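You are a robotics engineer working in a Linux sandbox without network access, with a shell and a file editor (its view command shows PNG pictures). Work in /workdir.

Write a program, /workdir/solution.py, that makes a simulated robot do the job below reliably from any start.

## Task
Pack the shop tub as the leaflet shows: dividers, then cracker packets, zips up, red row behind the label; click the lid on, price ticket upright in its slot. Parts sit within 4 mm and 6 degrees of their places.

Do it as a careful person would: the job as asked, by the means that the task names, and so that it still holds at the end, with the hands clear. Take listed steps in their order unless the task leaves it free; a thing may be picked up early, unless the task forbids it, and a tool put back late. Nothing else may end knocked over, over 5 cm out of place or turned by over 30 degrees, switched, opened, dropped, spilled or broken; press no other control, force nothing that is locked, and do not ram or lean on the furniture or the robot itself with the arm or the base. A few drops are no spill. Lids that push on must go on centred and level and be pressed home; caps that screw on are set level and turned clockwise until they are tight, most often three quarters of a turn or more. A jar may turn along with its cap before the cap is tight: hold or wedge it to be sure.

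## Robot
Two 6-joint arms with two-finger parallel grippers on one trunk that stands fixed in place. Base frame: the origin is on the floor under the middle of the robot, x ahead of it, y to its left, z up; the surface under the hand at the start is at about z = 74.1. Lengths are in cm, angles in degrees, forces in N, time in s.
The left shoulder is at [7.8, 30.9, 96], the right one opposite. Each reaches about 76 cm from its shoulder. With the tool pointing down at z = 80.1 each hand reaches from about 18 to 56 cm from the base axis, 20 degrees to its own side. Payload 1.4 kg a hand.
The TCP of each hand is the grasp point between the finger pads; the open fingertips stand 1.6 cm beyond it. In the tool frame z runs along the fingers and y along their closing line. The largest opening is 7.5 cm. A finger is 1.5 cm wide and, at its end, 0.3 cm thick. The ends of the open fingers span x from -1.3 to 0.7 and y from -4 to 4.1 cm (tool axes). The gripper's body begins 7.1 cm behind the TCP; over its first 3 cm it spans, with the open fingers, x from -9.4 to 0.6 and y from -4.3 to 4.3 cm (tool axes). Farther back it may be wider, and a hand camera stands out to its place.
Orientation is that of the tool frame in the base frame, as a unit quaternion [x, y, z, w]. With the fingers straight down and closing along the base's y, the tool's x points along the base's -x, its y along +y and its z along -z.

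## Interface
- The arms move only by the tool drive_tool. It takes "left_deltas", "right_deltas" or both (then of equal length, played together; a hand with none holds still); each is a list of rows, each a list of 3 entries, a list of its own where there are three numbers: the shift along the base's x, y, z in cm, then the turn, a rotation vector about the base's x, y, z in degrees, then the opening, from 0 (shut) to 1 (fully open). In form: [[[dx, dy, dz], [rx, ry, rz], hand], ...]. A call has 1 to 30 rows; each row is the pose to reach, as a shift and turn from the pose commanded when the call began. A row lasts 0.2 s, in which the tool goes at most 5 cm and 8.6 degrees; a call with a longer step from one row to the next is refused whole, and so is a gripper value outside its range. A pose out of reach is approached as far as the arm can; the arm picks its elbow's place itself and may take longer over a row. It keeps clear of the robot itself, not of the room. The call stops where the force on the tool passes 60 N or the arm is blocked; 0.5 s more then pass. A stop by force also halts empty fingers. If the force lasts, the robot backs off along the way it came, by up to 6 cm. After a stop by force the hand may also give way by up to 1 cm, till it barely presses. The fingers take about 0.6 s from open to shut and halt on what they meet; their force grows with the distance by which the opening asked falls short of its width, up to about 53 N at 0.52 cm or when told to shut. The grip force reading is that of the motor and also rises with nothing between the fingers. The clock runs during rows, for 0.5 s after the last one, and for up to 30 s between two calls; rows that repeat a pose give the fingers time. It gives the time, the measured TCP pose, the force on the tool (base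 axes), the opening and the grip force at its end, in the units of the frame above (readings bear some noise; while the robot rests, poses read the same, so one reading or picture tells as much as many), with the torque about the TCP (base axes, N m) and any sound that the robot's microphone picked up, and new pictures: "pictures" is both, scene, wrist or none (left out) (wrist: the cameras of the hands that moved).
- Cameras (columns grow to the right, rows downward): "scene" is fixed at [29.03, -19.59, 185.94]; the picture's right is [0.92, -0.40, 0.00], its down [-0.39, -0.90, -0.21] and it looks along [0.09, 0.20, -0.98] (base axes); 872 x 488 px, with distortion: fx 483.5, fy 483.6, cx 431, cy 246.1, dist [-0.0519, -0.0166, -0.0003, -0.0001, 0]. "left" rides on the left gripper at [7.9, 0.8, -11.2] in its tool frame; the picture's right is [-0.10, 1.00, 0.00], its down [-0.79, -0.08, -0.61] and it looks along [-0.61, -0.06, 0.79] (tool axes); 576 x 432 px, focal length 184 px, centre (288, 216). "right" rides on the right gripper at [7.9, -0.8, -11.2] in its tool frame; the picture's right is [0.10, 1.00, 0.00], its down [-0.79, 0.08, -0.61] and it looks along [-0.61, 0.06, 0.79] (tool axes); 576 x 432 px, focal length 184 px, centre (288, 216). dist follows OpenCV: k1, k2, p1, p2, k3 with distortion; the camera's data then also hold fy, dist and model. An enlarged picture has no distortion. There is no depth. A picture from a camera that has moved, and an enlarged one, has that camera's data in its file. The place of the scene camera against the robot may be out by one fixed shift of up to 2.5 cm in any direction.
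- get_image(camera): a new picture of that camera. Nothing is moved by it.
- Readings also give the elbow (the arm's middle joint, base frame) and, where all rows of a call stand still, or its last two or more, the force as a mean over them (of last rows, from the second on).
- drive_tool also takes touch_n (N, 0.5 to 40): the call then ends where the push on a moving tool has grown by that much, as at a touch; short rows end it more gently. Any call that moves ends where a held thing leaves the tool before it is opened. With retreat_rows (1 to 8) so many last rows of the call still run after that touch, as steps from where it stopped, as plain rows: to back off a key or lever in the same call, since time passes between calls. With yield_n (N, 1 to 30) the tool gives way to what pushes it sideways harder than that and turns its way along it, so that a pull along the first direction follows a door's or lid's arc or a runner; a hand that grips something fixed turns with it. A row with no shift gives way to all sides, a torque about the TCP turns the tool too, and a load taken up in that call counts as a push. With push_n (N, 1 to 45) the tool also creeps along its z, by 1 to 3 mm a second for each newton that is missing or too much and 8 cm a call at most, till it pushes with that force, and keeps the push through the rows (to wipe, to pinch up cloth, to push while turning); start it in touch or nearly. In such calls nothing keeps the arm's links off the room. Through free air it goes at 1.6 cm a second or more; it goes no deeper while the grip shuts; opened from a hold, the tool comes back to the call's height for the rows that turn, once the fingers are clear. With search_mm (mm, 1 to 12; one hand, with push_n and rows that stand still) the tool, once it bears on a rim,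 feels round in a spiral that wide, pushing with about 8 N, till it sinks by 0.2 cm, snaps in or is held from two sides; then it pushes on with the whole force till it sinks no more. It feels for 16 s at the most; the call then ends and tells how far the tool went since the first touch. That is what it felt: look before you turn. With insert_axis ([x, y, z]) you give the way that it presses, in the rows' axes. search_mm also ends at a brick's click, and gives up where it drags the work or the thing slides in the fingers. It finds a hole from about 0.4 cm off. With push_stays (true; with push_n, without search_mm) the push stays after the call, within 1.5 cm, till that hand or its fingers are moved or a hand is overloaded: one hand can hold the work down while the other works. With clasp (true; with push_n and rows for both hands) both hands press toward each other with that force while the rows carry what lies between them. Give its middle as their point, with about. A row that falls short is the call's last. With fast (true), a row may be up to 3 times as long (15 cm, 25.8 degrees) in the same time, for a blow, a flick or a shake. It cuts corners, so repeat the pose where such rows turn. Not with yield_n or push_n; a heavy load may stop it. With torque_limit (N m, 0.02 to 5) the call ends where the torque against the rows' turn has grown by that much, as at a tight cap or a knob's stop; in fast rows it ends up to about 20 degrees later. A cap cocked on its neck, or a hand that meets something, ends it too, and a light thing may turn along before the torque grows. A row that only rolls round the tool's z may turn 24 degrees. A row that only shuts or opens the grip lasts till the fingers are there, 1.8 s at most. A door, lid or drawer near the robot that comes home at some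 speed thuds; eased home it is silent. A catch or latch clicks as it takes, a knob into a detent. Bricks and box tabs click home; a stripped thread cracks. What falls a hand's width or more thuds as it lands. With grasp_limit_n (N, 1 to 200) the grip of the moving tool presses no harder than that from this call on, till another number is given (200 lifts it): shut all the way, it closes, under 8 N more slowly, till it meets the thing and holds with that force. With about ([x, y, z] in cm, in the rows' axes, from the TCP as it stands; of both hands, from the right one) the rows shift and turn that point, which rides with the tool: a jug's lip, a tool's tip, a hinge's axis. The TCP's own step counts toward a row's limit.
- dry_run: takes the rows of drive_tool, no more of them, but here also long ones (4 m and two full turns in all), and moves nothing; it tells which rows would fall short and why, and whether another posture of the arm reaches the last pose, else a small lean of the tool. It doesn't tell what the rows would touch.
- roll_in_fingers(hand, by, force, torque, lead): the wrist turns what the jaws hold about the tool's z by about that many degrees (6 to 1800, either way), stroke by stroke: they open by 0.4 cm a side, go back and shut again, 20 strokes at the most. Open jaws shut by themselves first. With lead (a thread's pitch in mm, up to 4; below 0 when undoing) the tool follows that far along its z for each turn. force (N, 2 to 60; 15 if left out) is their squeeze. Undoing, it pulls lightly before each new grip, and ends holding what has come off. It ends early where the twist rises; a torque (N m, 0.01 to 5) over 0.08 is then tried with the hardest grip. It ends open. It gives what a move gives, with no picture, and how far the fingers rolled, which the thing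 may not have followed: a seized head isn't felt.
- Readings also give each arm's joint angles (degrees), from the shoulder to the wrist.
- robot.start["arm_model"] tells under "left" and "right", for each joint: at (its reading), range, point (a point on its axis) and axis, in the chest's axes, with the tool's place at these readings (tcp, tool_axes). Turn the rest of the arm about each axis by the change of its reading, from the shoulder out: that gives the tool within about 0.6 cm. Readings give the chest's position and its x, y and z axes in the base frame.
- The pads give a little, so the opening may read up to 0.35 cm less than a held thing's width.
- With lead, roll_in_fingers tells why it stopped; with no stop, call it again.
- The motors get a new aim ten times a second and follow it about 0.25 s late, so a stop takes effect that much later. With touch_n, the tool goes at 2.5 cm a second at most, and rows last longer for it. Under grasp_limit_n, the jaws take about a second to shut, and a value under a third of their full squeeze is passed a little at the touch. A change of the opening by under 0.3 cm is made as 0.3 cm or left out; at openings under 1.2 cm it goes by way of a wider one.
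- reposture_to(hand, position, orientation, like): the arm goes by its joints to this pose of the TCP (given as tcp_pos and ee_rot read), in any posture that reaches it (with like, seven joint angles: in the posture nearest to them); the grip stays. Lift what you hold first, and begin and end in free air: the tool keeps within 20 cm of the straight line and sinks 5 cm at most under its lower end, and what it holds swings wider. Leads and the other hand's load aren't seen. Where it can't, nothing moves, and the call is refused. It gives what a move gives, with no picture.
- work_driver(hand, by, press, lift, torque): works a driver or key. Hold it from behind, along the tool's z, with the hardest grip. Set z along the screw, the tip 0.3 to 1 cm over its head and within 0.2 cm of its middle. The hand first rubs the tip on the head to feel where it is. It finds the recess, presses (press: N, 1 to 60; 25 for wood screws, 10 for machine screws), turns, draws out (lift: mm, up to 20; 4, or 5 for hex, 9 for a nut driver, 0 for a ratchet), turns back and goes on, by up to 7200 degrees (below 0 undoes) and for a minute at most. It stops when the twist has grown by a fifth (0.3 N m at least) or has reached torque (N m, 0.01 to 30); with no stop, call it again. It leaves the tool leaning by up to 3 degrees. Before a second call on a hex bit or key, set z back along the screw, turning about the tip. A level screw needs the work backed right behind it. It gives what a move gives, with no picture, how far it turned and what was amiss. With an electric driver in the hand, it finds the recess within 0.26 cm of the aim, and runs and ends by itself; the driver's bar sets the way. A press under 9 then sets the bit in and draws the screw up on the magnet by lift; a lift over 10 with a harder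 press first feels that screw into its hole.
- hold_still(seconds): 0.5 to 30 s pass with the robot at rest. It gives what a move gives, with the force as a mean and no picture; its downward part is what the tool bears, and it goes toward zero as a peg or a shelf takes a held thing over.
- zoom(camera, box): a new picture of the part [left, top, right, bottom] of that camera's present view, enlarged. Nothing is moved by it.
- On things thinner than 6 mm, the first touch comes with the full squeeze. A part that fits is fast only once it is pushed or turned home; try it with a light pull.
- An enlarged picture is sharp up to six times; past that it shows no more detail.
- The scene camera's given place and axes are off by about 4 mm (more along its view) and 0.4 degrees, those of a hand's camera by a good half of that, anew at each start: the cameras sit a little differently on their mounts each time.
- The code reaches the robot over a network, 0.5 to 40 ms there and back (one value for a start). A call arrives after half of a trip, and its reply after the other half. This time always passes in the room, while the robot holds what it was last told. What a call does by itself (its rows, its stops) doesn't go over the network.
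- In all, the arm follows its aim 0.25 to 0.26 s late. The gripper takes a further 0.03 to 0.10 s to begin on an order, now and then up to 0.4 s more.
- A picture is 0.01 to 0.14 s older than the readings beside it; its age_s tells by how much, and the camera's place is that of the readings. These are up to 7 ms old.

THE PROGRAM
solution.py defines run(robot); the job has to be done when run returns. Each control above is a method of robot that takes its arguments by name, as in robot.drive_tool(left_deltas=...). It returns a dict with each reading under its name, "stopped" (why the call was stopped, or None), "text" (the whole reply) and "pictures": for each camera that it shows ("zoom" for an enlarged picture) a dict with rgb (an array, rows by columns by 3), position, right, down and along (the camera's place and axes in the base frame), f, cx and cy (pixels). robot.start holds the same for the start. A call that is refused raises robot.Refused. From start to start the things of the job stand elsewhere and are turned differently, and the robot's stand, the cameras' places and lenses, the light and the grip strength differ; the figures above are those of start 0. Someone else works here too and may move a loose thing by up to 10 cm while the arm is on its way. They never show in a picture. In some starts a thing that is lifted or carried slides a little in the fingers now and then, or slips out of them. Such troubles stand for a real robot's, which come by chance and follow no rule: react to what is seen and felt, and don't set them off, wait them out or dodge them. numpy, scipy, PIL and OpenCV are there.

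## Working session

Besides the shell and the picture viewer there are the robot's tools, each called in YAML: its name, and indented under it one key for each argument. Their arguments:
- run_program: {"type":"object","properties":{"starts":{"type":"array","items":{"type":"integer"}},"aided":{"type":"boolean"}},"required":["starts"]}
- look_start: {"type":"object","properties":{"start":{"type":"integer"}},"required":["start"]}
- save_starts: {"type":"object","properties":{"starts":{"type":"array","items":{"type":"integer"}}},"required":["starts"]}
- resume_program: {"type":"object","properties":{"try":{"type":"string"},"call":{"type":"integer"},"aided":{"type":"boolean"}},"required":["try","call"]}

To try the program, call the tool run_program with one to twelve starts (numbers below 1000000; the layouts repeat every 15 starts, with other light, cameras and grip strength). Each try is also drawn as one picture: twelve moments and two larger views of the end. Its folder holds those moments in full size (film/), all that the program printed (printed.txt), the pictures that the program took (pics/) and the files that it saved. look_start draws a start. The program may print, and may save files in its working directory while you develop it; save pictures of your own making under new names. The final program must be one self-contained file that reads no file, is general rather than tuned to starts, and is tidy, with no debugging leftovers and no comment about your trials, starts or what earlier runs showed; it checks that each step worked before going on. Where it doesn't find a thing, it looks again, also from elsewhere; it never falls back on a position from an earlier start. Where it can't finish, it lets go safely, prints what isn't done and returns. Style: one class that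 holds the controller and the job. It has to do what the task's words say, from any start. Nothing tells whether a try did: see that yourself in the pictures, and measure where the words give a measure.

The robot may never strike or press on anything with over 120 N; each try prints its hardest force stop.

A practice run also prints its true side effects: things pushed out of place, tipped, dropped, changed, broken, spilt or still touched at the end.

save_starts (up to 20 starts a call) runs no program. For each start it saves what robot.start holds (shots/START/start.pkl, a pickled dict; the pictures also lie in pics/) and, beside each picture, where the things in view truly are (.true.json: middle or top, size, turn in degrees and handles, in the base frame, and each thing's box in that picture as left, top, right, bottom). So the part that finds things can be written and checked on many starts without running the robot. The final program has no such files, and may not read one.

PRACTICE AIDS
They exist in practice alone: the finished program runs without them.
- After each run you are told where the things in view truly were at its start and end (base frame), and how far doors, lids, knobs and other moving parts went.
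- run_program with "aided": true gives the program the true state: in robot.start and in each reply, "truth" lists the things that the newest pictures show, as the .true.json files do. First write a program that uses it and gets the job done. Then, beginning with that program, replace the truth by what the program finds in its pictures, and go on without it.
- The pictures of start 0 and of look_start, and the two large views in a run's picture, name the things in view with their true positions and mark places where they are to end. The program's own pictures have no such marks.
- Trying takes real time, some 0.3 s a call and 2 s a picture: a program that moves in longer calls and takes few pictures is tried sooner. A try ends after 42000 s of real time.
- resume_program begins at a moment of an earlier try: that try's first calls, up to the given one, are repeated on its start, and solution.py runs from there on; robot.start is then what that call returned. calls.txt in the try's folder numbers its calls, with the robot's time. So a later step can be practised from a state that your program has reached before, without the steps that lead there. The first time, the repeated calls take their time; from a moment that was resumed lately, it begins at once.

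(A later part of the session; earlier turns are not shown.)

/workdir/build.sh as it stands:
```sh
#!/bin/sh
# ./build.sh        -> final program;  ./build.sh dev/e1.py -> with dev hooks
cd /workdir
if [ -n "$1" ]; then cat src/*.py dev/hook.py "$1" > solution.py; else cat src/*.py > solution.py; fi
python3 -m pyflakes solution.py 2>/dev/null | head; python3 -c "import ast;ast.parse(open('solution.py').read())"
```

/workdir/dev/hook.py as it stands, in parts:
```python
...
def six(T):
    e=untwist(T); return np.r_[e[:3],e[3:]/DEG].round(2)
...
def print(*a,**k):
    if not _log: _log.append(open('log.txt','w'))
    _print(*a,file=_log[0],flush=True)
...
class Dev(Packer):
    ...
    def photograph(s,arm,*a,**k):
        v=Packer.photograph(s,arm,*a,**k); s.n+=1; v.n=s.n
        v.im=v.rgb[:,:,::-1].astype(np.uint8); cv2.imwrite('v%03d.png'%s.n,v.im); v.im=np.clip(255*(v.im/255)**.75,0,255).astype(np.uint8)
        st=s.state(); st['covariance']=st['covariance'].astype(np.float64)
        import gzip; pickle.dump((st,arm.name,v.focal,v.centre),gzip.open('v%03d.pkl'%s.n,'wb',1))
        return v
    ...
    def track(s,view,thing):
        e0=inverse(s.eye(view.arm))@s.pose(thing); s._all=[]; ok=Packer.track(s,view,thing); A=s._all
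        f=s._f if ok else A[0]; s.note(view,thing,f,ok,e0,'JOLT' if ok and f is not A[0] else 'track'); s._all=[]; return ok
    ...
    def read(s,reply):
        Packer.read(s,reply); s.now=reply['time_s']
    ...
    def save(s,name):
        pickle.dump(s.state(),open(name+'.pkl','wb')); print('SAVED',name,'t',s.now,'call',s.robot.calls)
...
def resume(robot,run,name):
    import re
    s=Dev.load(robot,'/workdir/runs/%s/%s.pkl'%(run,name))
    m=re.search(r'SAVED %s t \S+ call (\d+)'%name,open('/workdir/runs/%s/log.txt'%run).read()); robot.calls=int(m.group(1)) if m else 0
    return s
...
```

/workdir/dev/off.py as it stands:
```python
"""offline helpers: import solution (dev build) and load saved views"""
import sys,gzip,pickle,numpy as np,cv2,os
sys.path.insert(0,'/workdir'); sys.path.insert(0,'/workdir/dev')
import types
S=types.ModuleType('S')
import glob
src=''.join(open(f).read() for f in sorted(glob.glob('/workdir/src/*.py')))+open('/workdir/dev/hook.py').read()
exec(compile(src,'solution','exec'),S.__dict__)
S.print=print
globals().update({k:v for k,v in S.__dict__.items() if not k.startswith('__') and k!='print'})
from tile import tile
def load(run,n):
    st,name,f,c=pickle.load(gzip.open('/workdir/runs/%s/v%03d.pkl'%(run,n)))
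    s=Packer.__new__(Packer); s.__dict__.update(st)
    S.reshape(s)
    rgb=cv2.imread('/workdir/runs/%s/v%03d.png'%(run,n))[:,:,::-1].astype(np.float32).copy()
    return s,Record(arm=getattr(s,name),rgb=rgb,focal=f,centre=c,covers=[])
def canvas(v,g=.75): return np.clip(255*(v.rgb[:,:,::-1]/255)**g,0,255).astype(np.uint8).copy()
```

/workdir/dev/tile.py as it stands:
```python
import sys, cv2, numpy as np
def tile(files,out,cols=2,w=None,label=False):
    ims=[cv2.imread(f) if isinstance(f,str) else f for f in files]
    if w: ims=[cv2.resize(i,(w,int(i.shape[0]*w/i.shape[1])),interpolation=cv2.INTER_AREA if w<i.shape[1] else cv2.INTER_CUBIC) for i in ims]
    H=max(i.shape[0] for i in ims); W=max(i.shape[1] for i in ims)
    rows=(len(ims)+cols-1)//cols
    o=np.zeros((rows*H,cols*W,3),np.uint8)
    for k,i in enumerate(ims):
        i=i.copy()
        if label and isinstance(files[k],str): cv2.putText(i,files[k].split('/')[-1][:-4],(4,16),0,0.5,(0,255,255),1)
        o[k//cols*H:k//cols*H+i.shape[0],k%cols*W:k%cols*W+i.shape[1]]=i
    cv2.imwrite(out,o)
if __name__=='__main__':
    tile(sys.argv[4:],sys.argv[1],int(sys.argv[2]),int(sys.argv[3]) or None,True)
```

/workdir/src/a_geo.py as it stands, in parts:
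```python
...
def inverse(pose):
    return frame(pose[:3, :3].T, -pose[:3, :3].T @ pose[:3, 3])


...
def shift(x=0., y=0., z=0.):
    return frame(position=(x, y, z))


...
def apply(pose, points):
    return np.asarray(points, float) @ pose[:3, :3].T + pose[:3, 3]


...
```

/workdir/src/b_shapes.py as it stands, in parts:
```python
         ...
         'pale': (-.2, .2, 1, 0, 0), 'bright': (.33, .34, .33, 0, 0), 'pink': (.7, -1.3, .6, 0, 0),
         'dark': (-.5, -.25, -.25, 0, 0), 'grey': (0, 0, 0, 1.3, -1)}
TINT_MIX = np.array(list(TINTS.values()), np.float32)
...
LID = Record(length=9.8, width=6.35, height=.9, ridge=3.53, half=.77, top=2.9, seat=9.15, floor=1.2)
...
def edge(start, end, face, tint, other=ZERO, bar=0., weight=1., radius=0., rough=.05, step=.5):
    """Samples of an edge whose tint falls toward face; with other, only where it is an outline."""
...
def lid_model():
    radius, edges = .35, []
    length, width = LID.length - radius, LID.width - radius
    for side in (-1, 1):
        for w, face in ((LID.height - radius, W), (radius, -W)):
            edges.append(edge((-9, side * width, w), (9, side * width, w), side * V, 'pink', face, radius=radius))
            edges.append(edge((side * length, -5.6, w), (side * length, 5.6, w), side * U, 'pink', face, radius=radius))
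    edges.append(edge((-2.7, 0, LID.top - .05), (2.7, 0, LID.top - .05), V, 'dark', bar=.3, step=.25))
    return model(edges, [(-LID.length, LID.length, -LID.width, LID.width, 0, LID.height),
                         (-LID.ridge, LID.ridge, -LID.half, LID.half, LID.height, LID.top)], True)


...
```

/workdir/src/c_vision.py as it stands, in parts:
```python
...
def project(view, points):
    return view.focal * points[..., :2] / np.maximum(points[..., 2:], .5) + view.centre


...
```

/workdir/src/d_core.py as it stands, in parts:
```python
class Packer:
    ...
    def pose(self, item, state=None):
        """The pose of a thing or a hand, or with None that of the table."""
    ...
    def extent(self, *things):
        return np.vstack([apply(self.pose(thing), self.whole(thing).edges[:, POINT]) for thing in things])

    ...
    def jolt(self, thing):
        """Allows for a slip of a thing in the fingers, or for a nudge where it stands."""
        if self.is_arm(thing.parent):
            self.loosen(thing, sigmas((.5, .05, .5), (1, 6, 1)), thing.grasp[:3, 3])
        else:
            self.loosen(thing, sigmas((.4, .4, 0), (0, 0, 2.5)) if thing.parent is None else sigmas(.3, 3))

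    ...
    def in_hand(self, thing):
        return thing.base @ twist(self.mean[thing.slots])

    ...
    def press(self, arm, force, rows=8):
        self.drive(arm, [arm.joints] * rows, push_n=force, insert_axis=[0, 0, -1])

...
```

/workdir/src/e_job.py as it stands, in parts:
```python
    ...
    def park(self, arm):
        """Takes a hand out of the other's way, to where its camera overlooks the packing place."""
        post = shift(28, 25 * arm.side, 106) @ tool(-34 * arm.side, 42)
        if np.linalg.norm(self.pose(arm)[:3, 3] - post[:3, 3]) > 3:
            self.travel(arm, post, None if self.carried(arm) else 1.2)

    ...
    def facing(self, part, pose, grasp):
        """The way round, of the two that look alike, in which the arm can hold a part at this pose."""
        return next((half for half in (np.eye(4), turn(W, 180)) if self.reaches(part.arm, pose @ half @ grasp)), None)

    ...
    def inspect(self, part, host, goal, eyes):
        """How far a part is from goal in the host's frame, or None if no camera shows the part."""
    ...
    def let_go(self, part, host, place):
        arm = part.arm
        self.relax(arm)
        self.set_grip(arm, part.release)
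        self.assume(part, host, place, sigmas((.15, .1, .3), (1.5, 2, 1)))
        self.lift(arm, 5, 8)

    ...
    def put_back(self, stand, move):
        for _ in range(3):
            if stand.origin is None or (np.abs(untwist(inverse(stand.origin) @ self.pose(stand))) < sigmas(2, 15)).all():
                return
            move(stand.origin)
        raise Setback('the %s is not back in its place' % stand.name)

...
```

```bash
cd /workdir && cat runs/021_start8/log.txt | cut -c1-190; ls runs/021_start8/v*.png | xargs -n1 basename | tr '\n' ' '
```

```text
  v243 r track tub ok sc 0.67 n 52 sur 0.0 d [-0.04  0.03 -0.   -0.01 -0.    0.  ] f 632
  v243 r track lid ok sc 1.00 n 130 sur 2.7 d [ 0.13 -0.07 -0.08  0.1   0.08  0.03] f 632
  v244 l track tub ok sc 0.61 n 43 sur 0.6 d [-0.05 -0.01 -0.01 -0.03  0.05 -0.05] f 510
  v244 l JOLT lid ok sc 0.94 n 127 sur 0.8 d [ 0.02 -0.21  0.18 -0.11 -0.13 -0.25] f 510
   miss [ 0.14 -0.26  0.08 -0.02 -0.07 -0.19] own [ 0.14 -0.26  0.08 -0.02 -0.07 -0.19] True
t782.6 l [36.27  0.97 89.84] err [ 0.03  0.01  0.16  0.12  0.03 -0.14] w 3.02 F [-0.4  0.9  0.8]   snap
  v246 l JOLT lid ok sc 0.89 n 109 sur 1.0 d [-0.23  0.23 -0.14 -0.16 -0.78  0.2 ] f 358
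  v247 l JOLT lid ok sc 0.99 n 48 sur 0.2 d [ 0.05  0.12  0.03  0.06 -0.14 -0.08] f 1105
t790.3 l [35.09 -1.82 89.7 ] err [-0.04  0.    0.2   0.08  0.22  0.31] w 3.02 F [-0.5 -0.6  0.9]   snap
  v248 l track lid ok sc 1.00 n 138 sur 5.1 d [ 0.11 -0.3   0.1   0.14  0.62 -0.07] f 324
  v249 l JOLT lid ok sc 0.94 n 43 sur 0.0 d [ 0.   -0.01 -0.03  0.36  0.12  0.  ] f 1105
t793.2 l [36.96 -2.   90.12] err [ 0.03 -0.02 -0.08 -0.04 -0.5   0.09] w 3.02 F [-1.7  0.5 -0.4]   snap
  v250 l track lid ok sc 0.69 n 90 sur 0.7 d [ 0.08  0.14 -0.15 -0.08  0.07  0.32] f 379
  v251 l JOLT lid ok sc 1.00 n 22 sur 0.1 d [ 0.   -0.08 -0.05  0.39  0.1  -0.14] f 1105
SAVED a t 793.2 call 531
t798.1 l [42.54 31.99 83.93] err [-0.01 -0.    0.05 -0.13  0.33 -0.19] w 2.63 F [0.7 0.  0.1]   snap
  v252 l track rack ok sc 0.83 n 92 sur 0.6 d [-0.   -0.02 -0.11 -0.19 -0.01 -0.12] f 553
t799.8 l [42.54 31.98 81.37] err [-0.05 -0.02 -0.01  0.1   0.   -0.15] w 2.63 F [ 1.2 -0.2  0.2]   snap
t801.4 l [42.52 32.05 78.9 ] err [-0.08  0.05  0.    0.09  0.02  0.09] w 2.63 F [-1.1 -0.8  0.6] {'touch_n': 12}  snap
t802.5 l [42.62 32.02 78.89] err [ 0.1  -0.03 -0.01 -0.12 -0.06  0.09] w 0.1 F [0.6 0.6 5. ] {'grasp_limit_n': 200}  snap
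t804.0 l [42.65 32.05 85.68] err [ 0.03  0.02 -0.21  0.05  0.15  0.02] w 0.1 F [ 0.   0.4 -0.9]   snap
t811.5 l [37.09 -1.19 91.68] err [-0.01 -0.03  0.03  0.16  0.3  -0.16] w 0.1 F [-0.2 -0.9 -0.2]   snap
  v253 r track lid ok sc 0.84 n 107 sur 0.7 d [ 0.23 -0.13  0.1  -0.93 -0.09 -0.06] f 829
  v253 r track ticket ok sc 0.91 n 31 sur 0.6 d [-0.04  0.06 -0.2   0.2  -0.36 -0.05] f 829
  v254 l track lid ok sc 0.72 n 84 sur 2.2 d [ 0.06  0.07 -0.15  0.11 -0.08 -0.17] f 316
  v254 l JOLT ticket ok sc 0.74 n 20 sur 0.3 d [ 0.28  0.01  0.01  0.02 -2.    0.36] f 316
   miss [ 0.35  0.1  -0.16 -0.36 -2.56  0.2 ] own [ 0.12  0.01 -0.19  0.06 -2.2   0.2 ] True
t813.5 l [37.14 -1.27 91.84] err [-0.01  0.03 -0.05  0.09 -0.05  0.05] w 0.1 F [ 1.5 -1.   1.1]   snap
  v255 r track lid ok sc 0.84 n 107 sur 0.2 d [ 0.02 -0.02  0.02 -0.06 -0.02 -0.  ] f 829
  v255 r track ticket ok sc 0.92 n 34 sur 0.4 d [-0.14  0.   -0.11 -0.05  1.74 -0.25] f 829
  v256 l track lid ok sc 0.79 n 89 sur 1.8 d [ 0.03  0.12  0.02  0.16 -0.11  0.1 ] f 316
  v256 l track ticket ok sc 0.64 n 17 sur 0.1 d [ 0.    0.    0.   -0.03 -0.03  0.06] f 316
   miss [-0.25  0.08 -0.09 -0.09  1.53 -0.17] own [-0.15  0.02 -0.21 -0.03 -0.55  0.13] True
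t815.7 l [37.23 -1.23 91.97] err [ 0.05 -0.05  0.05 -0.37 -0.27 -0.3 ] w 0.1 F [-1.7  1.9 -0.8]   snap
  v257 r track lid ok sc 0.84 n 107 sur 0.1 d [ 0.01 -0.01  0.01 -0.03 -0.01  0.  ] f 829
  v257 r track ticket ok sc 0.91 n 32 sur 0.6 d [ 0.01 -0.04  0.07 -0.09  0.05 -0.06] f 829
  v258 l track lid ok sc 0.92 n 90 sur 1.0 d [ 0.06 -0.   -0.02  0.02 -0.06 -0.14] f 316
  v258 l track ticket ok sc 0.75 n 20 sur 0.0 d [ 0.01 -0.   -0.   -0.04 -0.02  0.04] f 316
   miss [-0.08 -0.15  0.12 -0.49  0.46 -0.25] own [-0.17  0.02 -0.22 -0.08 -0.51  0.04] True
t817.7 l [37.14 -1.21 91.98] err [-0.02 -0.06  0.06  0.03 -0.11  0.21] w 0.1 F [ 1.5 -0.6  0.5]   snap
  v259 r track lid ok sc 0.84 n 107 sur 0.1 d [ 0.01 -0.01  0.01 -0.02 -0.01  0.  ] f 829
  v259 r track ticket ok sc 0.91 n 32 sur 0.1 d [ 0.01 -0.01  0.02 -0.02  0.05 -0.07] f 829
  v260 l track lid ok sc 0.79 n 84 sur 1.9 d [ 0.06 -0.01  0.07  0.04 -0.1  -0.05] f 316
  v260 l track ticket ok sc 0.72 n 21 sur 0.0 d [ 0.01 -0.   -0.   -0.03 -0.01  0.04] f 316
   miss [-0.01 -0.02  0.01 -0.14 -0.07  0.2 ] own [-0.17  0.02 -0.19 -0.11 -0.46  0.02] True
t819.8 l [37.14 -1.06 90.97] err [-0.02  0.13 -0.04  0.15 -0.06  0.28] w 0.1 F [ 0.3 -0.4 -0.5] {'touch_n': 8}  snap
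  v261 r track lid ok sc 0.98 n 126 sur 0.0 d [ 0. -0.  0. -0.  0.  0.] f 829
  v261 r track ticket ok sc 0.94 n 33 sur 0.1 d [ 0.02  0.02  0.    0.04  0.02 -0.05] f 829
  v262 l track lid ok sc 0.70 n 83 sur 3.0 d [-0.01  0.06  0.04  0.1  -0.03  0.04] f 316
  v262 l track ticket ok sc 0.80 n 23 sur 0.0 d [ 0.01 -0.   -0.   -0.01 -0.    0.02] f 316
   miss [ 0.12  0.05 -0.05  0.01 -0.1   0.22] own [-0.18  0.02 -0.16 -0.12 -0.39  0.  ] True
t821.4 l [37.16 -1.12 91.01] err [ 0.01  0.04  0.02  0.02  0.05 -0.11] w 0.1 F [-0.7  0.8 -0.6]   snap
  v263 r track lid ok sc 0.84 n 107 sur 0.0 d [ 0.01 -0.    0.01 -0.01 -0.01 -0.  ] f 829
  v263 r track ticket ok sc 0.90 n 31 sur 0.2 d [-0.01 -0.02  0.03 -0.05  0.05 -0.04] f 829
  v264 l track lid ok sc 0.88 n 84 sur 0.4 d [ 0.01 -0.01 -0.02 -0.01 -0.01 -0.04] f 316
  v264 l track ticket ok sc 0.86 n 25 sur 0.0 d [ 0.   -0.   -0.   -0.02 -0.    0.02] f 316
   miss [ 0.04 -0.04  0.05 -0.05  0.04 -0.11] own [-0.18  0.02 -0.17 -0.15 -0.37 -0.02] True
SAVED b t 821.4 call 558
t824.7 l [37.15 -1.17 89.49] err [-0.    0.03  1.   -0.02 -0.07 -0.27] w 0.1 F [-0.4  0.5  0.5] {'touch_n': 6} stopped in row 8 (left hand): the force on the tool changed by as much as w sna
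  v267 r track lid ok sc 1.00 n 106 sur 0.1 d [ 0.01 -0.01  0.01 -0.01 -0.    0.  ] f 947
  v267 r track ticket ok sc 0.79 n 19 sur 0.1 d [ 0.03  0.04 -0.01  0.07 -0.06 -0.04] f 947
  v268 l track lid ok sc 0.85 n 78 sur 0.5 d [ 0.04 -0.03 -0.02 -0.01 -0.03 -0.11] f 316
  v268 l track ticket ok sc 0.94 n 16 sur 0.0 d [ 0.    0.   -0.   -0.    0.    0.01] f 316
   miss [ 0.06 -0.01  0.58 -0.07 -0.   -0.24] own [-0.18  0.02 -0.17 -0.16 -0.37 -0.06] True
SAVED c t 824.7 call 563
real 74 s
v243.png v244.png v245.png v246.png v247.png v248.png v249.png v250.png v251.png v252.png v253.png v254.png v255.png v256.png v257.png v258.png v259.png v260.png v261.png v262.png v263.png v264.png v265.png v266.png v267.png v268.png v269.png v270.png 
```

```bash
cd /workdir && R=runs/021_start8; python3 dev/tile.py dev/a.png 3 576 $R/v247.png $R/v249.png $R/o251.jpg $R/o263.jpg $R/o264.jpg $R/v266.png $R/v265.png $R/v269.png $R/v270.png
```

```text
(no output)
```

View /workdir/dev/a.png

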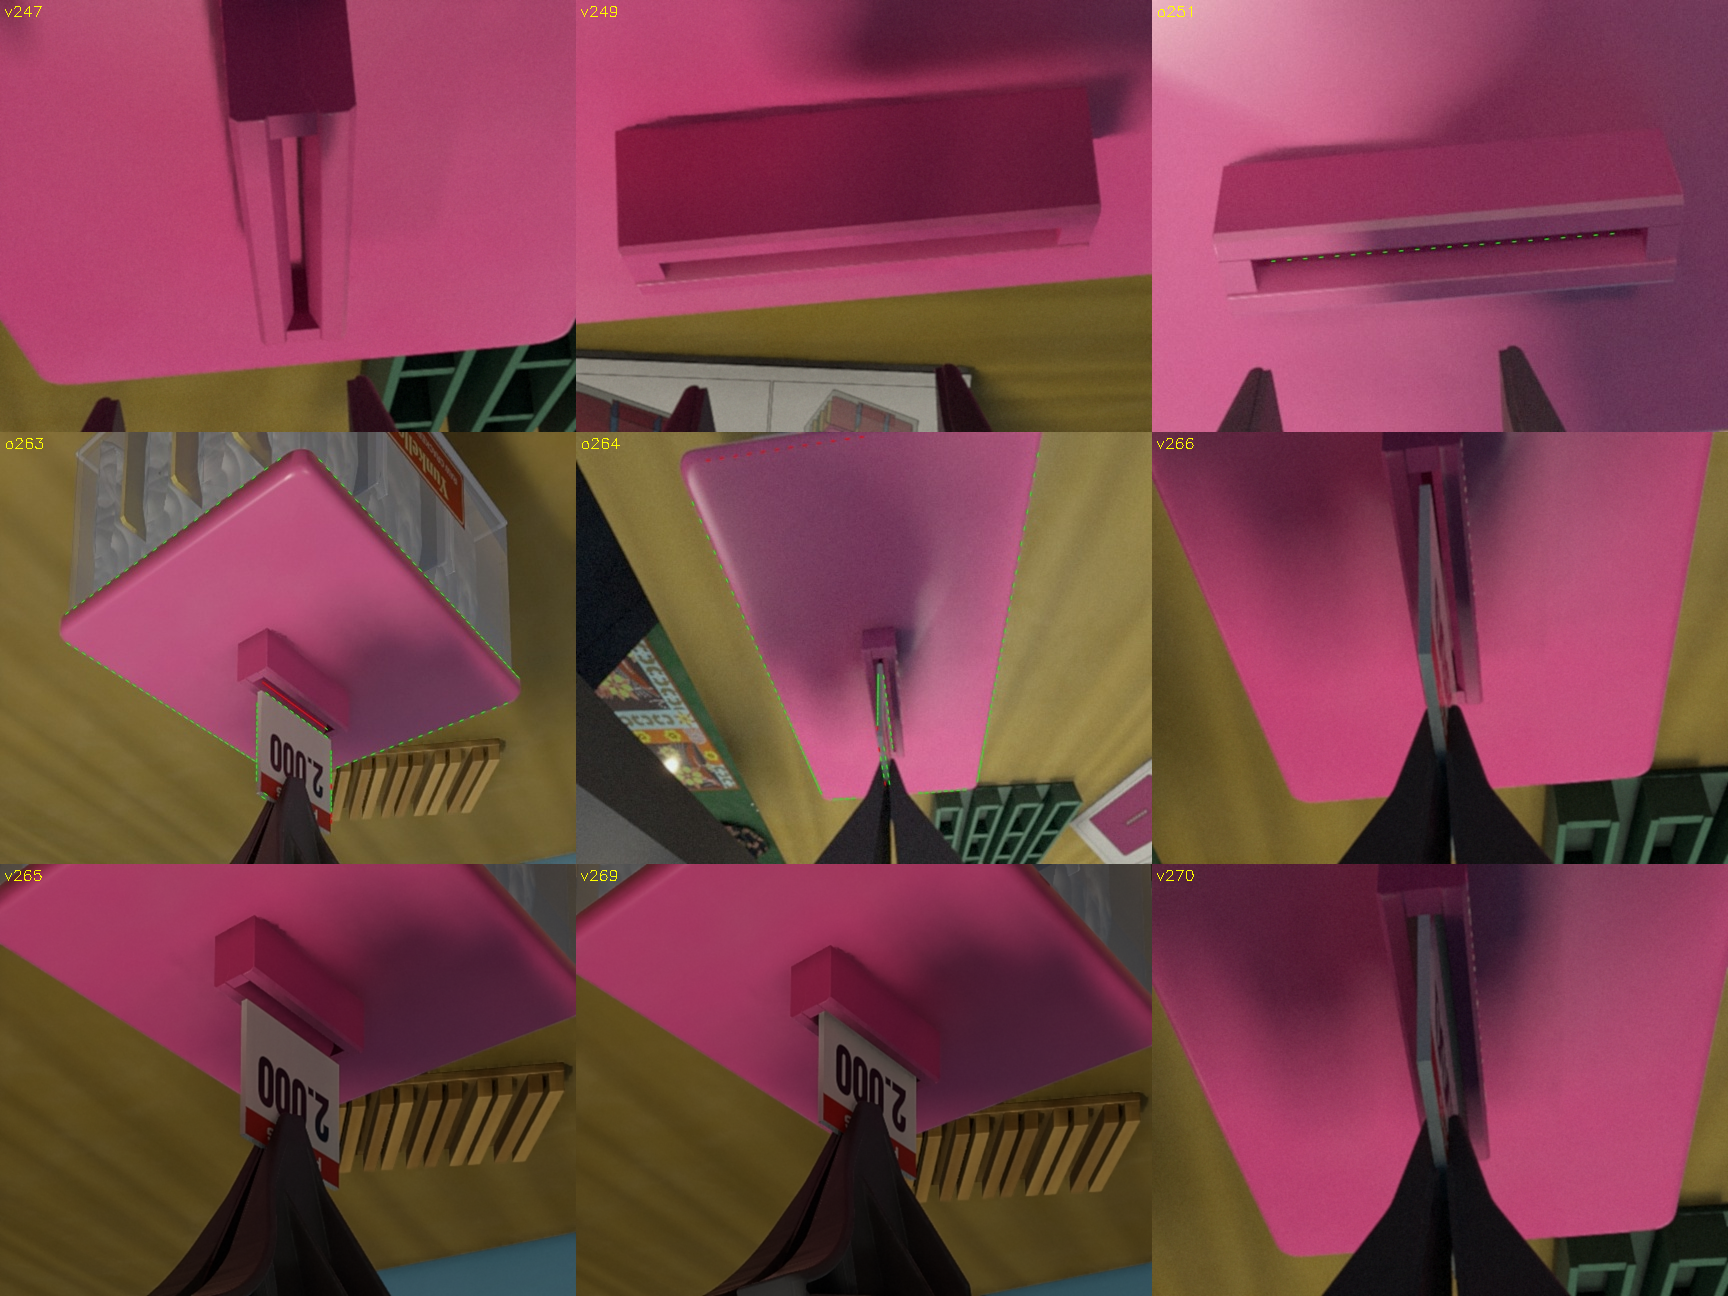

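```bash
cd /workdir && python3 - <<'E'
p='src/b_shapes.py'; s=open(p).read()
s=s.replace("""    edges.append(edge((-2.7, 0, LID.top - .05), (2.7, 0, LID.top - .05), V, 'dark', bar=.3, step=.25))\n""","")
s=s.replace("""'dark': (-.5, -.25, -.25, 0, 0), 'grey'""","'grey'")
open(p,'w').write(s)
E
cat > dev/e1.py <<'E'
def experiment(robot):
    s=resume(robot,'021_start8','c')
    lid, tub, arm, t = s.lid, s.tub, s.left, s.ticket
    place=shift(z=LID.floor)@s.facing(t,s.pose(lid)@shift(z=LID.floor),inverse(s.in_hand(t)))
    slot=lambda: apply(s.pose(lid),[(-3.6,0,2.9),(3.6,0,2.9),(0,-1,2),(0,1,2),(0,0,7)])
    s.heard=''
    for f in (3,6,10,16,25):
        s.press(arm,f,15)
        s.track(s.photograph(s.right,s.extent(lid,t),1.),lid)
        v=s.photograph(s.right,s.extent(lid,t),1.); s.jolt(t); s.track(v,t)
        print('rel',six(inverse(s.pose(lid)@place)@s.pose(t)))
    s.let_go(t,lid,place)
    s.inspect(t,lid,place,(s.right,arm))
    for a in s.arms: s.photograph(a,slot(),.5)
    s.save('s21')
    s.put_back(s.rack,s.drag_rack)
    s.park(arm)
    s.inspect(t,lid,place,(s.right,arm))
E
./build.sh dev/e1.py
```

```text
(no output)
```

resume_program:
  try: "021_start8"
  call: 563

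```text
start 8: the program ran to its end; ended at 880 s after 41 calls; force stops 0; side effects: none; picture: runs/022_start8/film.png
truly, at the start (base frame, cm): shop tub middle [53.6, -8.3, 78.6], turned -115.0 degrees; red cracker packet middle [47.3, -33.0, 78.6], turned -92.0 degrees; red cracker packet middle [57.4, -26.5, 78.6], turned -92.0 degrees; red cracker packet middle [42.2, -39.7, 78.6], turned -92.0 degrees; orange cracker packet middle [42.8, -25.9, 78.6], turned -92.0 degrees; orange cracker packet middle [56.8, -40.3, 78.6], turned -92.0 degrees; orange cracker packet middle [52.2, -33.2, 78.6], turned -92.0 degrees; green cracker packet middle [52.5, -26.3, 78.6], turned -92.0 degrees; green cracker packet middle [42.5, -32.8, 78.6], turned -92.0 degrees; green cracker packet middle [51.9, -40.1, 78.6], turned -92.0 degrees; white cracker packet middle [57.1, -33.4, 78.6], turned -92.0 degrees; white cracker packet middle [47.6, -26.1, 78.6], turned -92.0 degrees; white cracker packet middle [47.0, -39.9, 78.6], turned -92.0 degrees; short divider middle [55.2, 31.1, 77.0], turned -123.0 degrees; short divider middle [57.3, 29.7, 77.0], turned -123.0 degrees; long divider middle [59.4, 28.3, 77.0], turned -123.0 degrees
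truly, at the end (base frame, cm): shop tub middle [37.2, -0.5, 78.6], turned -90.0 degrees; red cracker packet middle [32.9, -0.8, 78.4], turned -90.0 degrees; red cracker packet middle [32.9, 5.4, 78.4], turned -90.0 degrees; red cracker packet middle [32.6, -6.9, 78.4], turned -90.0 degrees; orange cracker packet middle [35.8, -6.8, 78.4], turned -90.0 degrees; orange cracker packet middle [35.8, 5.5, 78.4], turned -90.0 degrees; green cracker packet middle [38.7, -6.9, 78.4], turned -90.0 degrees; green cracker packet middle [38.7, 5.6, 78.4], turned -90.0 degrees; white cracker packet middle [41.7, 5.4, 78.4], turned -90.0 degrees; white cracker packet middle [41.7, -7.1, 78.4], turned -90.0 degrees; short divider middle [37.2, -3.7, 76.8], turned -180.0 degrees; short divider middle [37.2, 2.5, 76.8], turned -180.0 degrees; long divider middle [40.1, -0.6, 76.8], turned 90.0 degrees; long divider middle [37.3, -0.6, 76.8], turned 90.0 degrees; long divider middle [34.3, -0.6, 76.8], turned 90.0 degrees; price ticket middle [37.3, -0.5, 87.0], turned 90.0 degrees
real 115 s
```

```bash
cd /workdir && cat runs/022_start8/log.txt | cut -c1-190; cd runs/022_start8; python3 ../../dev/tile.py ../../dev/a.png 3 576 o272.jpg o274.jpg o276.jpg o280.jpg v283.png v284.png
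```

```text
t829.1 l [37.12 -1.13 89.39] err [-0.01 -0.02 -0.11  0.    0.   -0.  ] w 0.1 F [-0.4  1.2  5.4] {'push_n': 3}  
  v271 r track lid ok sc 1.00 n 106 sur 0.0 d [ 0.01 -0.    0.01 -0.01 -0.    0.  ] f 947
  v272 r track ticket ok sc 0.82 n 20 sur 0.1 d [-0.01 -0.    0.09  0.02 -0.01 -0.21] f 947
rel [ 0.03  0.01  0.57 -0.06 -0.01 -0.37]
t833.0 l [37.11 -1.14 89.38] err [-0.01  0.   -0.02 -0.   -0.16  0.02] w 0.1 F [-0.2  0.5  5.9] {'push_n': 6}  
  v273 r track lid ok sc 1.00 n 106 sur 0.0 d [ 0.   -0.    0.   -0.01 -0.    0.  ] f 947
  v274 r track ticket ok sc 0.82 n 20 sur 0.0 d [-0.01 -0.    0.03  0.   -0.   -0.07] f 947
rel [ 0.02  0.    0.58 -0.23 -0.02 -0.43]
t836.9 l [37.1  -1.14 89.34] err [-0.01  0.01 -0.04 -0.   -0.16  0.02] w 0.1 F [-1.2 -0.2  8. ] {'push_n': 10}  
  v275 r track lid ok sc 1.00 n 106 sur 0.1 d [ 0.   -0.    0.   -0.01 -0.    0.  ] f 947
  v276 r track ticket ok sc 0.85 n 19 sur 0.0 d [-0.02 -0.    0.04 -0.01  0.14 -0.06] f 947
rel [ 0.01 -0.01  0.58 -0.41  0.13 -0.48]
t840.8 l [37.18 -1.07 89.25] err [ 0.08  0.08 -0.09 -0.01 -0.14  0.18] w 0.1 F [-1.1 -0.3 13.7] {'push_n': 16}  
  v277 r track lid ok sc 1.00 n 106 sur 0.4 d [ 0.    0.    0.   -0.01 -0.   -0.  ] f 947
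  v278 r track ticket ok sc 0.88 n 20 sur 0.0 d [ 0.05  0.    0.01  0.02 -0.32 -0.01] f 947
rel [ 0.13 -0.1   0.5  -0.56 -0.17 -0.31]
t844.8 l [37.16 -0.98 89.05] err [-0.02  0.1  -0.19  0.07 -0.24  0.03] w 0.1 F [-2.4  0.1 24.9] {'push_n': 25}  
  v279 r track lid ok sc 1.00 n 107 sur 0.4 d [ 0.    0.    0.   -0.   -0.01 -0.  ] f 947
  v280 r track ticket ok sc 0.89 n 20 sur 0.2 d [-0.15 -0.01  0.19 -0.    0.47 -0.09] f 947
rel [ 0.08 -0.11  0.49 -0.81  0.21 -0.38]
t846.2 l [37.2  -1.12 89.3 ] err [ 0.03 -0.13 -0.65 -0.16  0.16 -0.02] w 0.1 F [-1.9  3.  11. ]   
t846.9 l [37.17 -1.17 89.33] err [-0.03 -0.05 -0.29  0.    0.   -0.  ] w 0.1 F [-1.3  3.1  6.9]   
t848.0 l [37.09 -1.17 88.94] err [-0.08  0.   -0.4   0.1   0.54 -0.23] w 1.2 F [-1.   0.9  0.1]   
t849.8 l [37.06 -1.21 96.79] err [-0.03 -0.02 -0.14 -0.16 -0.02 -0.16] w 1.2 F [-0.3  1.2 -0.5]   
  v281 r track lid ok sc 1.00 n 112 sur 0.5 d [ 0.    0.    0.   -0.01 -0.   -0.  ] f 947
  v281 r JOLT ticket ok sc 0.95 n 42 sur 1.4 d [ 0.1  -0.1   0.46  0.59  0.38 -0.28] f 947
  v282 l track lid ok sc 0.98 n 93 sur 1.4 d [ 0.06 -0.03 -0.13 -0.09  0.   -0.11] f 390
  v282 l track ticket ok sc 0.98 n 43 sur 0.8 d [-0.19  0.14  0.09  0.58  0.23 -0.16] f 390
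   miss [-0.06 -0.01  0.55  1.16  0.6  -0.44] own [-0.08  0.04  0.55  1.16  0.6  -0.44] True
SAVED s21 t 849.8 call 586
t853.6 l [48.74 28.08 82.11] err [0.   0.03 0.14 0.18 0.16 0.24] w 0.0 F [-0.4 -0.2  0.7]   
  v285 l track rack ok sc 0.94 n 54 sur 0.3 d [-0.02  0.12  0.06  0.16  0.08 -0.09] f 510
t855.3 l [48.9  28.08 79.18] err [ 0.1  -0.01  0.18  0.12 -0.12 -0.03] w 0.0 F [-0.5 -1.4  0.9]   
t857.1 l [48.74 28.1  77.03] err [-0.03  0.01  0.55 -0.04  0.12 -0.  ] w 0.0 F [-0.1  0.6  2.4] {'touch_n': 5} stopped in row 2 (left hand): the force on the tool changed by as much as w 
t861.2 l [57.12 27.8  76.99] err [-0.63  0.01 -0.06 -0.01  1.43  0.42] w 0.0 F [-3.7 -0.3  4.1] {'push_n': 6}  
t863.0 l [57.8  27.81 83.54] err [ 0.69 -0.   -0.44 -0.08 -1.49 -0.25] w 0.0 F [ 2.4 -0.2 -0.4]   
  v286 l track rack ok sc 0.93 n 53 sur 0.1 d [-0.01 -0.09  0.06  0.04  0.03  0.13] f 530
t865.9 l [56.79 27.75 82.06] err [-0.14 -0.1  -0.05 -0.07  0.35 -0.2 ] w 0.0 F [ 1.8 -0.2  1.1]   
  v287 l track rack ok sc 0.94 n 54 sur 0.8 d [-0.05  0.13  0.14  0.22  0.12 -0.04] f 510
t867.5 l [57.1  27.89 79.28] err [ 0.1   0.05  0.25 -0.09 -0.09 -0.02] w 0.0 F [ 1.2 -0.5  1.1]   
t869.3 l [56.96 27.89 77.01] err [ 0.01  0.04  0.53  0.05 -0.21  0.16] w 0.0 F [-0.6 -0.3  1.6] {'touch_n': 5} stopped in row 2 (left hand): the force on the tool changed by as much as w 
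t871.6 l [58.9  27.78 76.92] err [-0.26 -0.03 -0.12 -0.05  0.58  0.02] w 0.0 F [-2.6 -0.2  5.5] {'push_n': 6}  
t873.3 l [59.11 27.77 83.39] err [ 0.21 -0.01 -0.53 -0.09 -0.41 -0.12] w 0.0 F [-0.7  0.3 -0.3]   
  v288 l track rack ok sc 0.97 n 56 sur 0.1 d [-0.01  0.    0.05  0.06  0.03  0.4 ] f 530
t879.8 l [ 27.91  24.95 105.91] err [-0.08 -0.05 -0.11 -0.12  0.21  0.2 ] w 1.2 F [ 0.6 -0.3 -0.3]   
  v289 r track lid ok sc 1.00 n 105 sur 0.5 d [ 0.    0.    0.   -0.01 -0.   -0.  ] f 947
  v289 r track ticket ok sc 0.95 n 42 sur 0.1 d [ 0.   -0.01  0.01 -0.12 -0.02 -0.02] f 947
  v290 l JOLT lid ok sc 0.94 n 101 sur 1.2 d [-0.11 -0.13 -0.35  0.34  1.6   0.82] f 1020
  v290 l JOLT ticket ok sc 0.69 n 30 sur 0.8 d [ 0.17 -0.18 -0.07  0.08  0.79 -0.8 ] f 1020
   miss [ 0.15 -0.2   0.47  1.12  1.38 -1.24] own [ 0.09 -0.15  0.47  1.12  1.38 -1.24] True
real 115 s
```

View /workdir/dev/a.png

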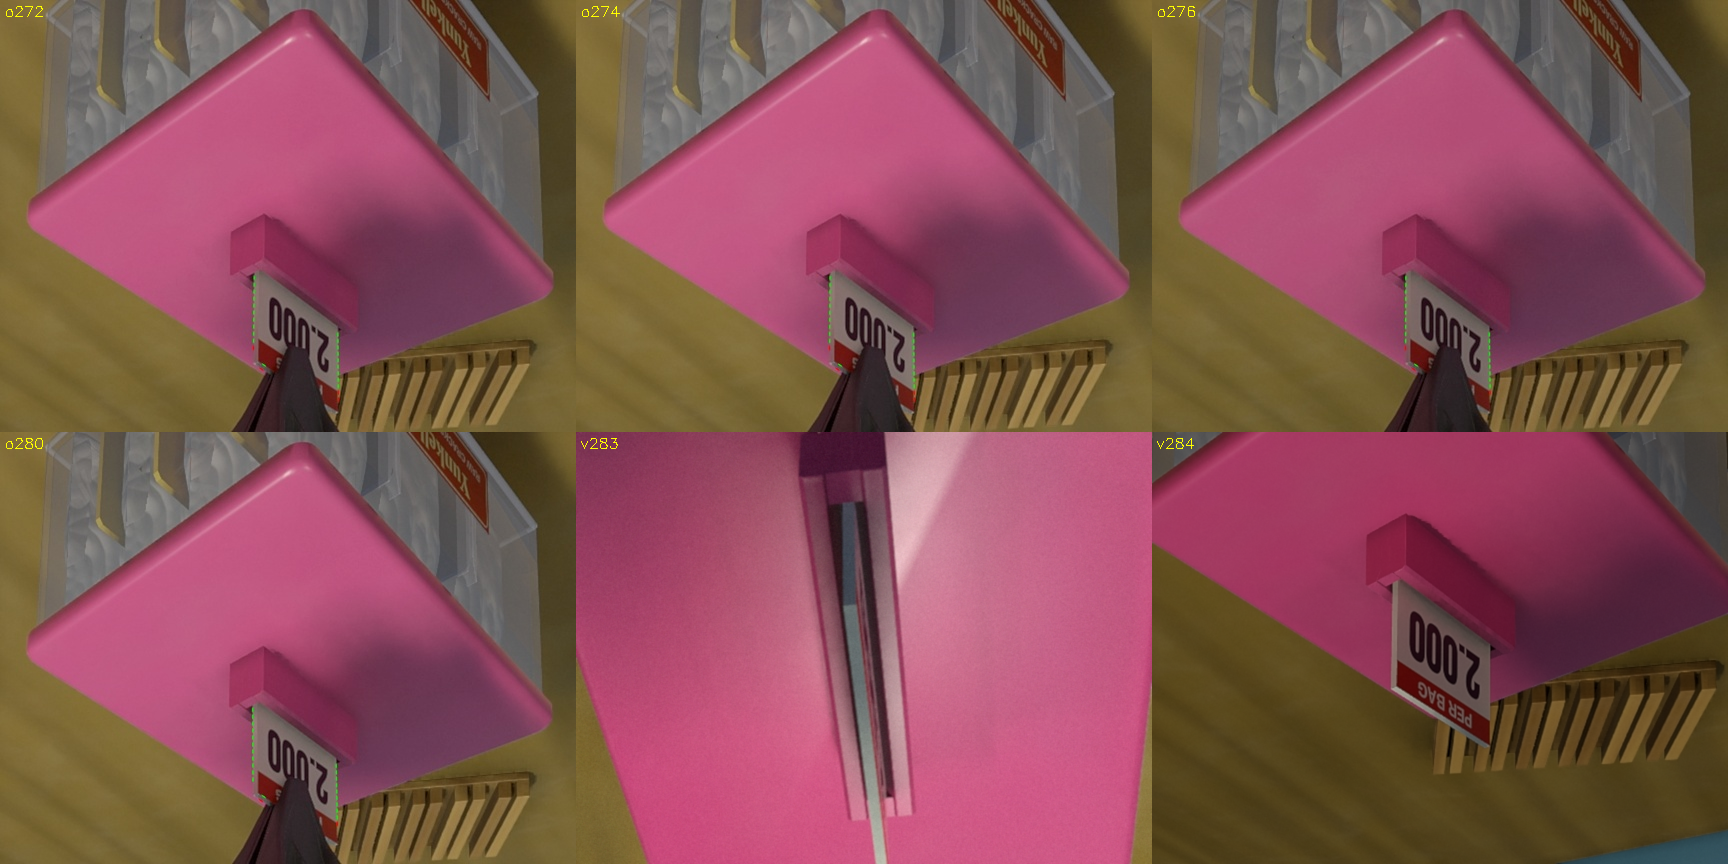

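```bash
cd /workdir && ls runs/022_start8/film runs/022_start8 | grep -v -E "^(v|o)[0-9]" | tr '\n' ' '; python3 -c "
from PIL import Image
im=Image.open('runs/022_start8/film.png'); print(im.size)
im.crop((0,600,1280,1000)).resize((1920,600),Image.LANCZOS).save('dev/a.png')"
```

```text
runs/022_start8: calls.txt film film.png log.txt pics printed.txt s21.pkl solution.py  runs/022_start8/film: 00_772s.png 01_772s.png 02_814s.png 03_814s.png 04_814s.png 05_814s.png 06_857s.png 07_857s.png 08_857s.png 09_857s.png 10_880s.png 11_880s.png (1280, 1000)
```

View /workdir/dev/a.png

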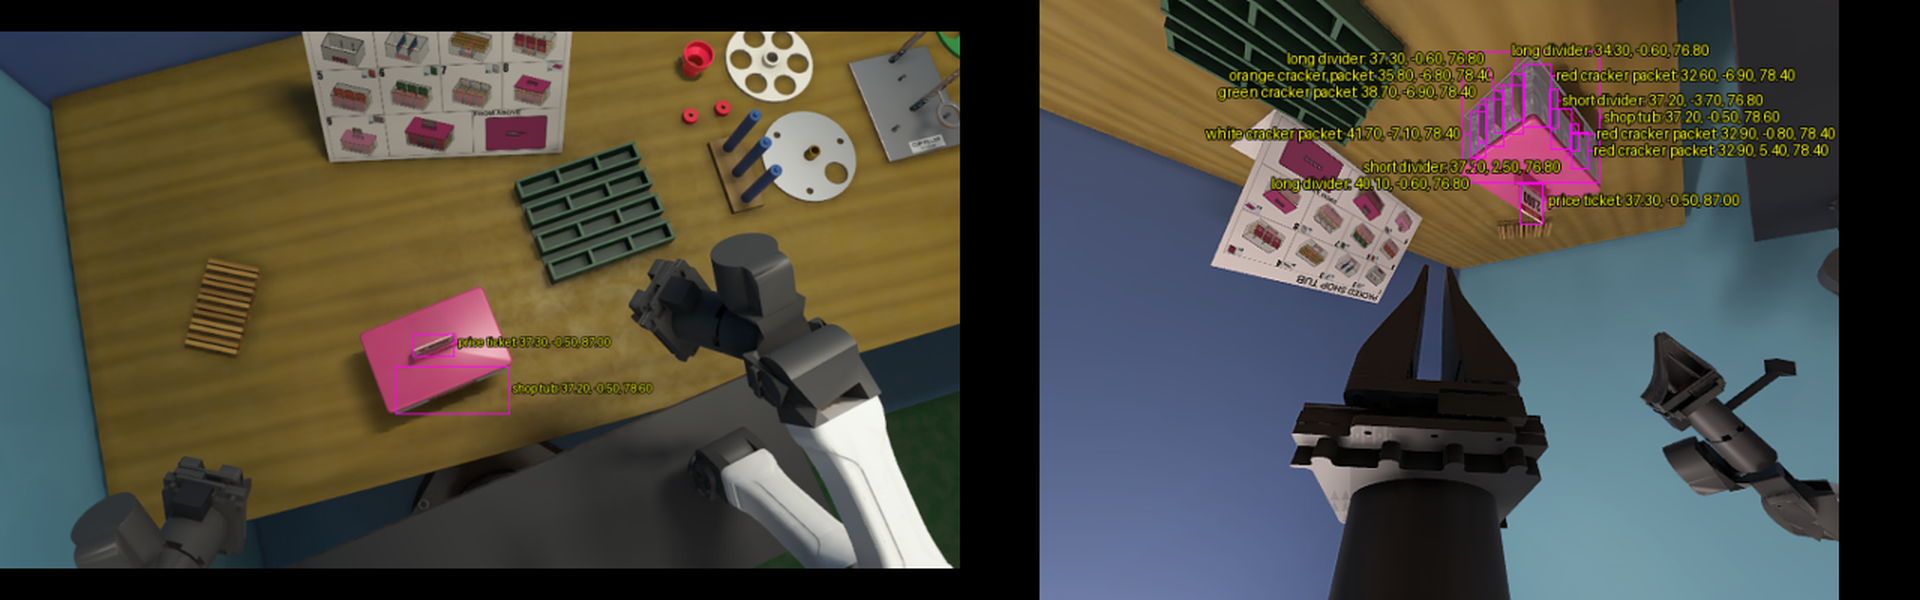

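```bash
cd /workdir && cat > dev/t.py <<'E'
from off import *
s,v=load('021_start8',247)
s.track(v,s.lid)
P=inverse(s.eye(v.arm))@s.pose(s.lid)
im=cv2.resize(canvas(v,.6),None,fx=2.5,fy=2.5,interpolation=cv2.INTER_CUBIC)
eye=inverse(P)[:3,3]; print(eye)
u=-np.sign(eye[0])*3.0
for w in (2.9,2.6,2.3,2.0,1.7,1.4,1.1,.9):
    a,b=(project(v,apply(P,[(u,-.9,w),(u,.9,w)]))+.5)*2.5
    for p in (a,b): cv2.circle(im,tuple(p.astype(int)),2,(0,255,0),-1)
    cv2.putText(im,str(w),tuple((b+(25,4)).astype(int)),0,.45,(0,255,255),1)
for uu in (-3.53,3.53):
  for vv in (-.77,-.3,.3,.77):
    cv2.circle(im,tuple(((project(v,apply(P,[(uu,vv,2.9)]))[0]+.5)*2.5).astype(int)),2,(255,255,0),-1)
cv2.imwrite('/workdir/dev/a.png',im[200:950,450:1050])
E
cd dev && python3 t.py
```

```text
[-15.    -0.07  10.96]
```

View /workdir/dev/a.png

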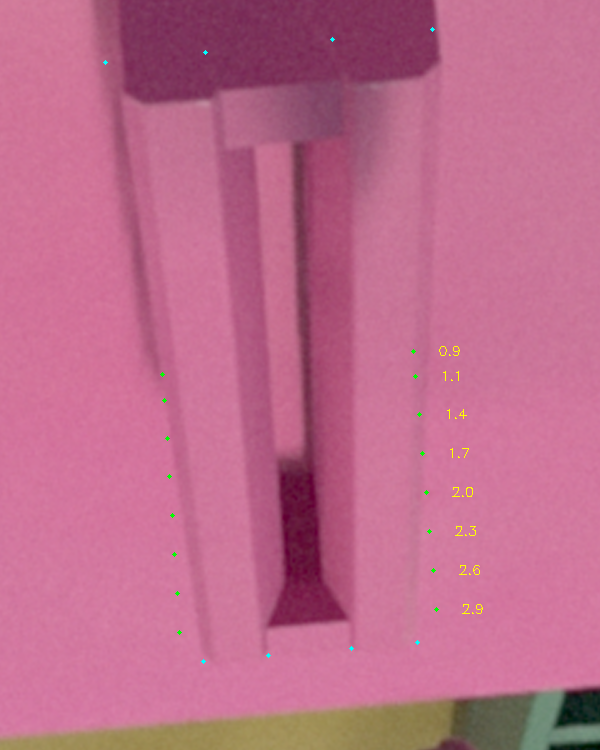

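```bash
cd /workdir && awk '/=== STEP/{print} /miss/{print}' runs/018_start8/log.txt | grep -v "miss \[ *-\?0\. \+-\?0\. \+-\?0\. " | cut -c1-110 | head -60; grep -E "track (red|orange|green|white) packet|JOLT (red|orange|green|white)" runs/018_start8/log.txt | awk '{print $2,$6,$8,$10}' | tr '\n' ';'
```

```text
=== STEP 7 red packet
   miss [ 0.16  0.29 -0.17  0.4   0.03  0.14] own [-0.17 -0.   -0.01 -0.04  0.49  0.02] True
   miss [-0.07  0.07 -0.01 -0.17  0.48 -0.02] own [-0.32 -0.07  0.05 -0.41  0.98  0.04] True
   miss [ 0.05 -0.15  0.16 -0.5  -0.04 -0.23] own [-0.29 -0.08  0.05 -0.44  1.    0.04] False
=== STEP 8 red packet
   miss [-0.14  0.08  0.08  0.04  0.62 -0.2 ] own [-0.19  0.01  0.04  0.02  0.76 -0.09] True
   miss [ 0.2   0.11 -0.02  0.26 -0.01 -0.03] own [-0.18  0.01  0.04  0.01  0.76 -0.09] False
=== STEP 9 red packet
   miss [-0.09 -0.06 -0.13 -0.11  0.43  0.02] own [-0.17  0.02 -0.03  0.06  0.69 -0.01] True
   miss [ 0.04  0.13  0.18  0.32  0.4  -0.22] own [-0.17  0.02 -0.03  0.06  0.69 -0.02] False
=== STEP 10 orange packet
   miss [ 0.03 -0.21  0.05 -0.54 -0.33 -0.01] own [ 0.08 -0.08 -0.06 -0.43 -0.34 -0.13] True
   miss [-0.14 -0.12 -0.01 -0.48  0.18 -0.15] own [-0.02 -0.13 -0.05 -0.81 -0.03 -0.31] True
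   miss [ 0.13  0.15 -0.02  0.27 -0.13 -0.09] own [-0.01 -0.14 -0.05 -0.81 -0.04 -0.31] False
=== STEP 11 orange packet
   miss [-0.09  0.24  0.03  1.01 -0.19  0.23] own [-0.01  0.18  0.05  0.91 -0.29  0.08] True
   miss [ 0.13  0.12  0.04  0.35 -0.66  0.13] own [-0.01  0.18  0.03  0.91 -0.29  0.12] True
   miss [ 0.17  0.13  0.05 -0.11  0.03 -0.29] own [-0.01  0.18  0.03  0.91 -0.28  0.11] False
=== STEP 12 orange packet
   miss [ 0.05 -0.17 -0.26 -0.79 -0.26 -0.01] own [-0.12 -0.12 -0.08 -0.62  0.2  -0.06] True
   miss [-0.07  0.09  0.26 -0.14  0.08 -0.13] own [-0.12 -0.12 -0.08 -0.62  0.2  -0.06] False
=== STEP 13 green packet
   miss [-0.36  0.24  0.11  0.85  0.6   0.14] own [-0.28  0.13 -0.08  0.64  0.52 -0.09] True
   miss [ 0.06  0.02  0.01  0.14 -0.68 -0.21] own [-0.27  0.13 -0.07  0.67  0.06 -0.28] True
   miss [ 0.26  0.04  0.04  0.28 -0.58 -0.36] own [-0.27  0.13 -0.07  0.66  0.06 -0.28] False
=== STEP 14 green packet
   miss [-0.33 -0.09 -0.13  0.17  0.64  0.25] own [-0.13  0.03 -0.05  0.11  0.3  -0.04] True
   miss [ 0.06  0.13  0.1   0.16 -0.07 -0.25] own [-0.13  0.02 -0.08  0.07  0.28 -0.08] True
   miss [ 0.24  0.02  0.05  0.22 -0.31  0.14] own [-0.13  0.02 -0.08  0.07  0.28 -0.08] False
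=== STEP 15 green packet
   miss [-0.41  0.1  -0.13  0.34  1.18  0.03] own [-0.32  0.02 -0.12  0.06  0.82  0.02] True
   miss [ 0.17  0.02  0.12 -0.04 -1.45 -0.27] own [-0.1   0.06  0.04  0.29 -0.4   0.  ] True
   miss [ 0.   -0.03 -0.28  0.14 -0.89  0.02] own [-0.21  0.06 -0.14  0.25 -0.71 -0.04] True
   miss [-0.05  0.09  0.3   0.12  0.47 -0.32] own [-0.21  0.06 -0.14  0.25 -0.71 -0.04] False
=== STEP 16 white packet
   miss [-0.27  0.02  0.13  0.23  0.51  0.  ] own [-0.13  0.03 -0.05  0.11  0.35 -0.03] True
   miss [-0.11 -0.04  0.05 -0.04  0.32 -0.04] own [-0.14  0.03 -0.05  0.11  0.38 -0.05] True
   miss [ 0.29  0.08  0.12  0.2  -0.4  -0.13] own [-0.14  0.03 -0.05  0.11  0.38 -0.05] False
=== STEP 17 white packet
   miss [-0.17 -0.01 -0.05  0.09 -0.03  0.43] own [-0.19  0.03  0.04  0.18  0.21  0.15] True
   miss [-0.07 -0.    0.01  0.21  0.1   0.2 ] own [-0.19  0.03  0.05  0.2   0.07  0.2 ] True
   miss [-0.03  0.11  0.21  0.22  0.16 -0.21] own [-0.18  0.03  0.05  0.2   0.07  0.2 ] False
=== STEP 18 white packet
   miss [-0.31  0.21  0.09  0.51  0.62  0.26] own [-0.27  0.1   0.12  0.5   0.85  0.02] True
   miss [ 0.11  0.07 -0.14  0.54 -0.4   0.07] own [-0.11  0.17  0.15  0.89 -0.02  0.17] True
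   miss [ 0.13  0.07  0.34  0.27 -0.29 -0.02] own [-0.11  0.17  0.15  0.89 -0.02  0.17] False
=== STEP 19 tray
=== STEP 20 lid
    print('=== STEP',i,name); s.step=i; step(); s.save('s%02d'%i)
l ok 0.61 41;r ok 0.61 29;l ok 0.60 39;r ok 0.73 34;l ok 0.81 55;r ok 0.68 33;l ok 0.77 52;r ok 0.80 38;l ok 0.46 31;r ok 0.58 27;l ok 0.50 34;r ok 0.80 38;l ok 0.63 43;r ok 0.81 42;l ok 0.64 44;r ok 0.80 42;l ok 0.73 51;r ok 0.83 40;l ok 0.41 27;r ok 0.82 38;l ok 0.46 32;r ok 0.63 29;l ok 0.82 56;r ok 0.65 31;l ok 0.80 55;r ok 0.76 36;l ok 0.84 59;r ok 0.80 38;l ok 0.85 59;r ok 0.87 41;l ok 0.91 64;r ok 0.89 42;l ok 0.71 49;r ok 0.71 33;l ok 0.78 54;r ok 0.80 38;l ok 0.89 62;r ok 0.74 34;l ok 0.89 62;r ok 0.74 34;l ok 0.85 59;r ok 0.86 40;l ok 0.86 60;r ok 0.97 48;
```

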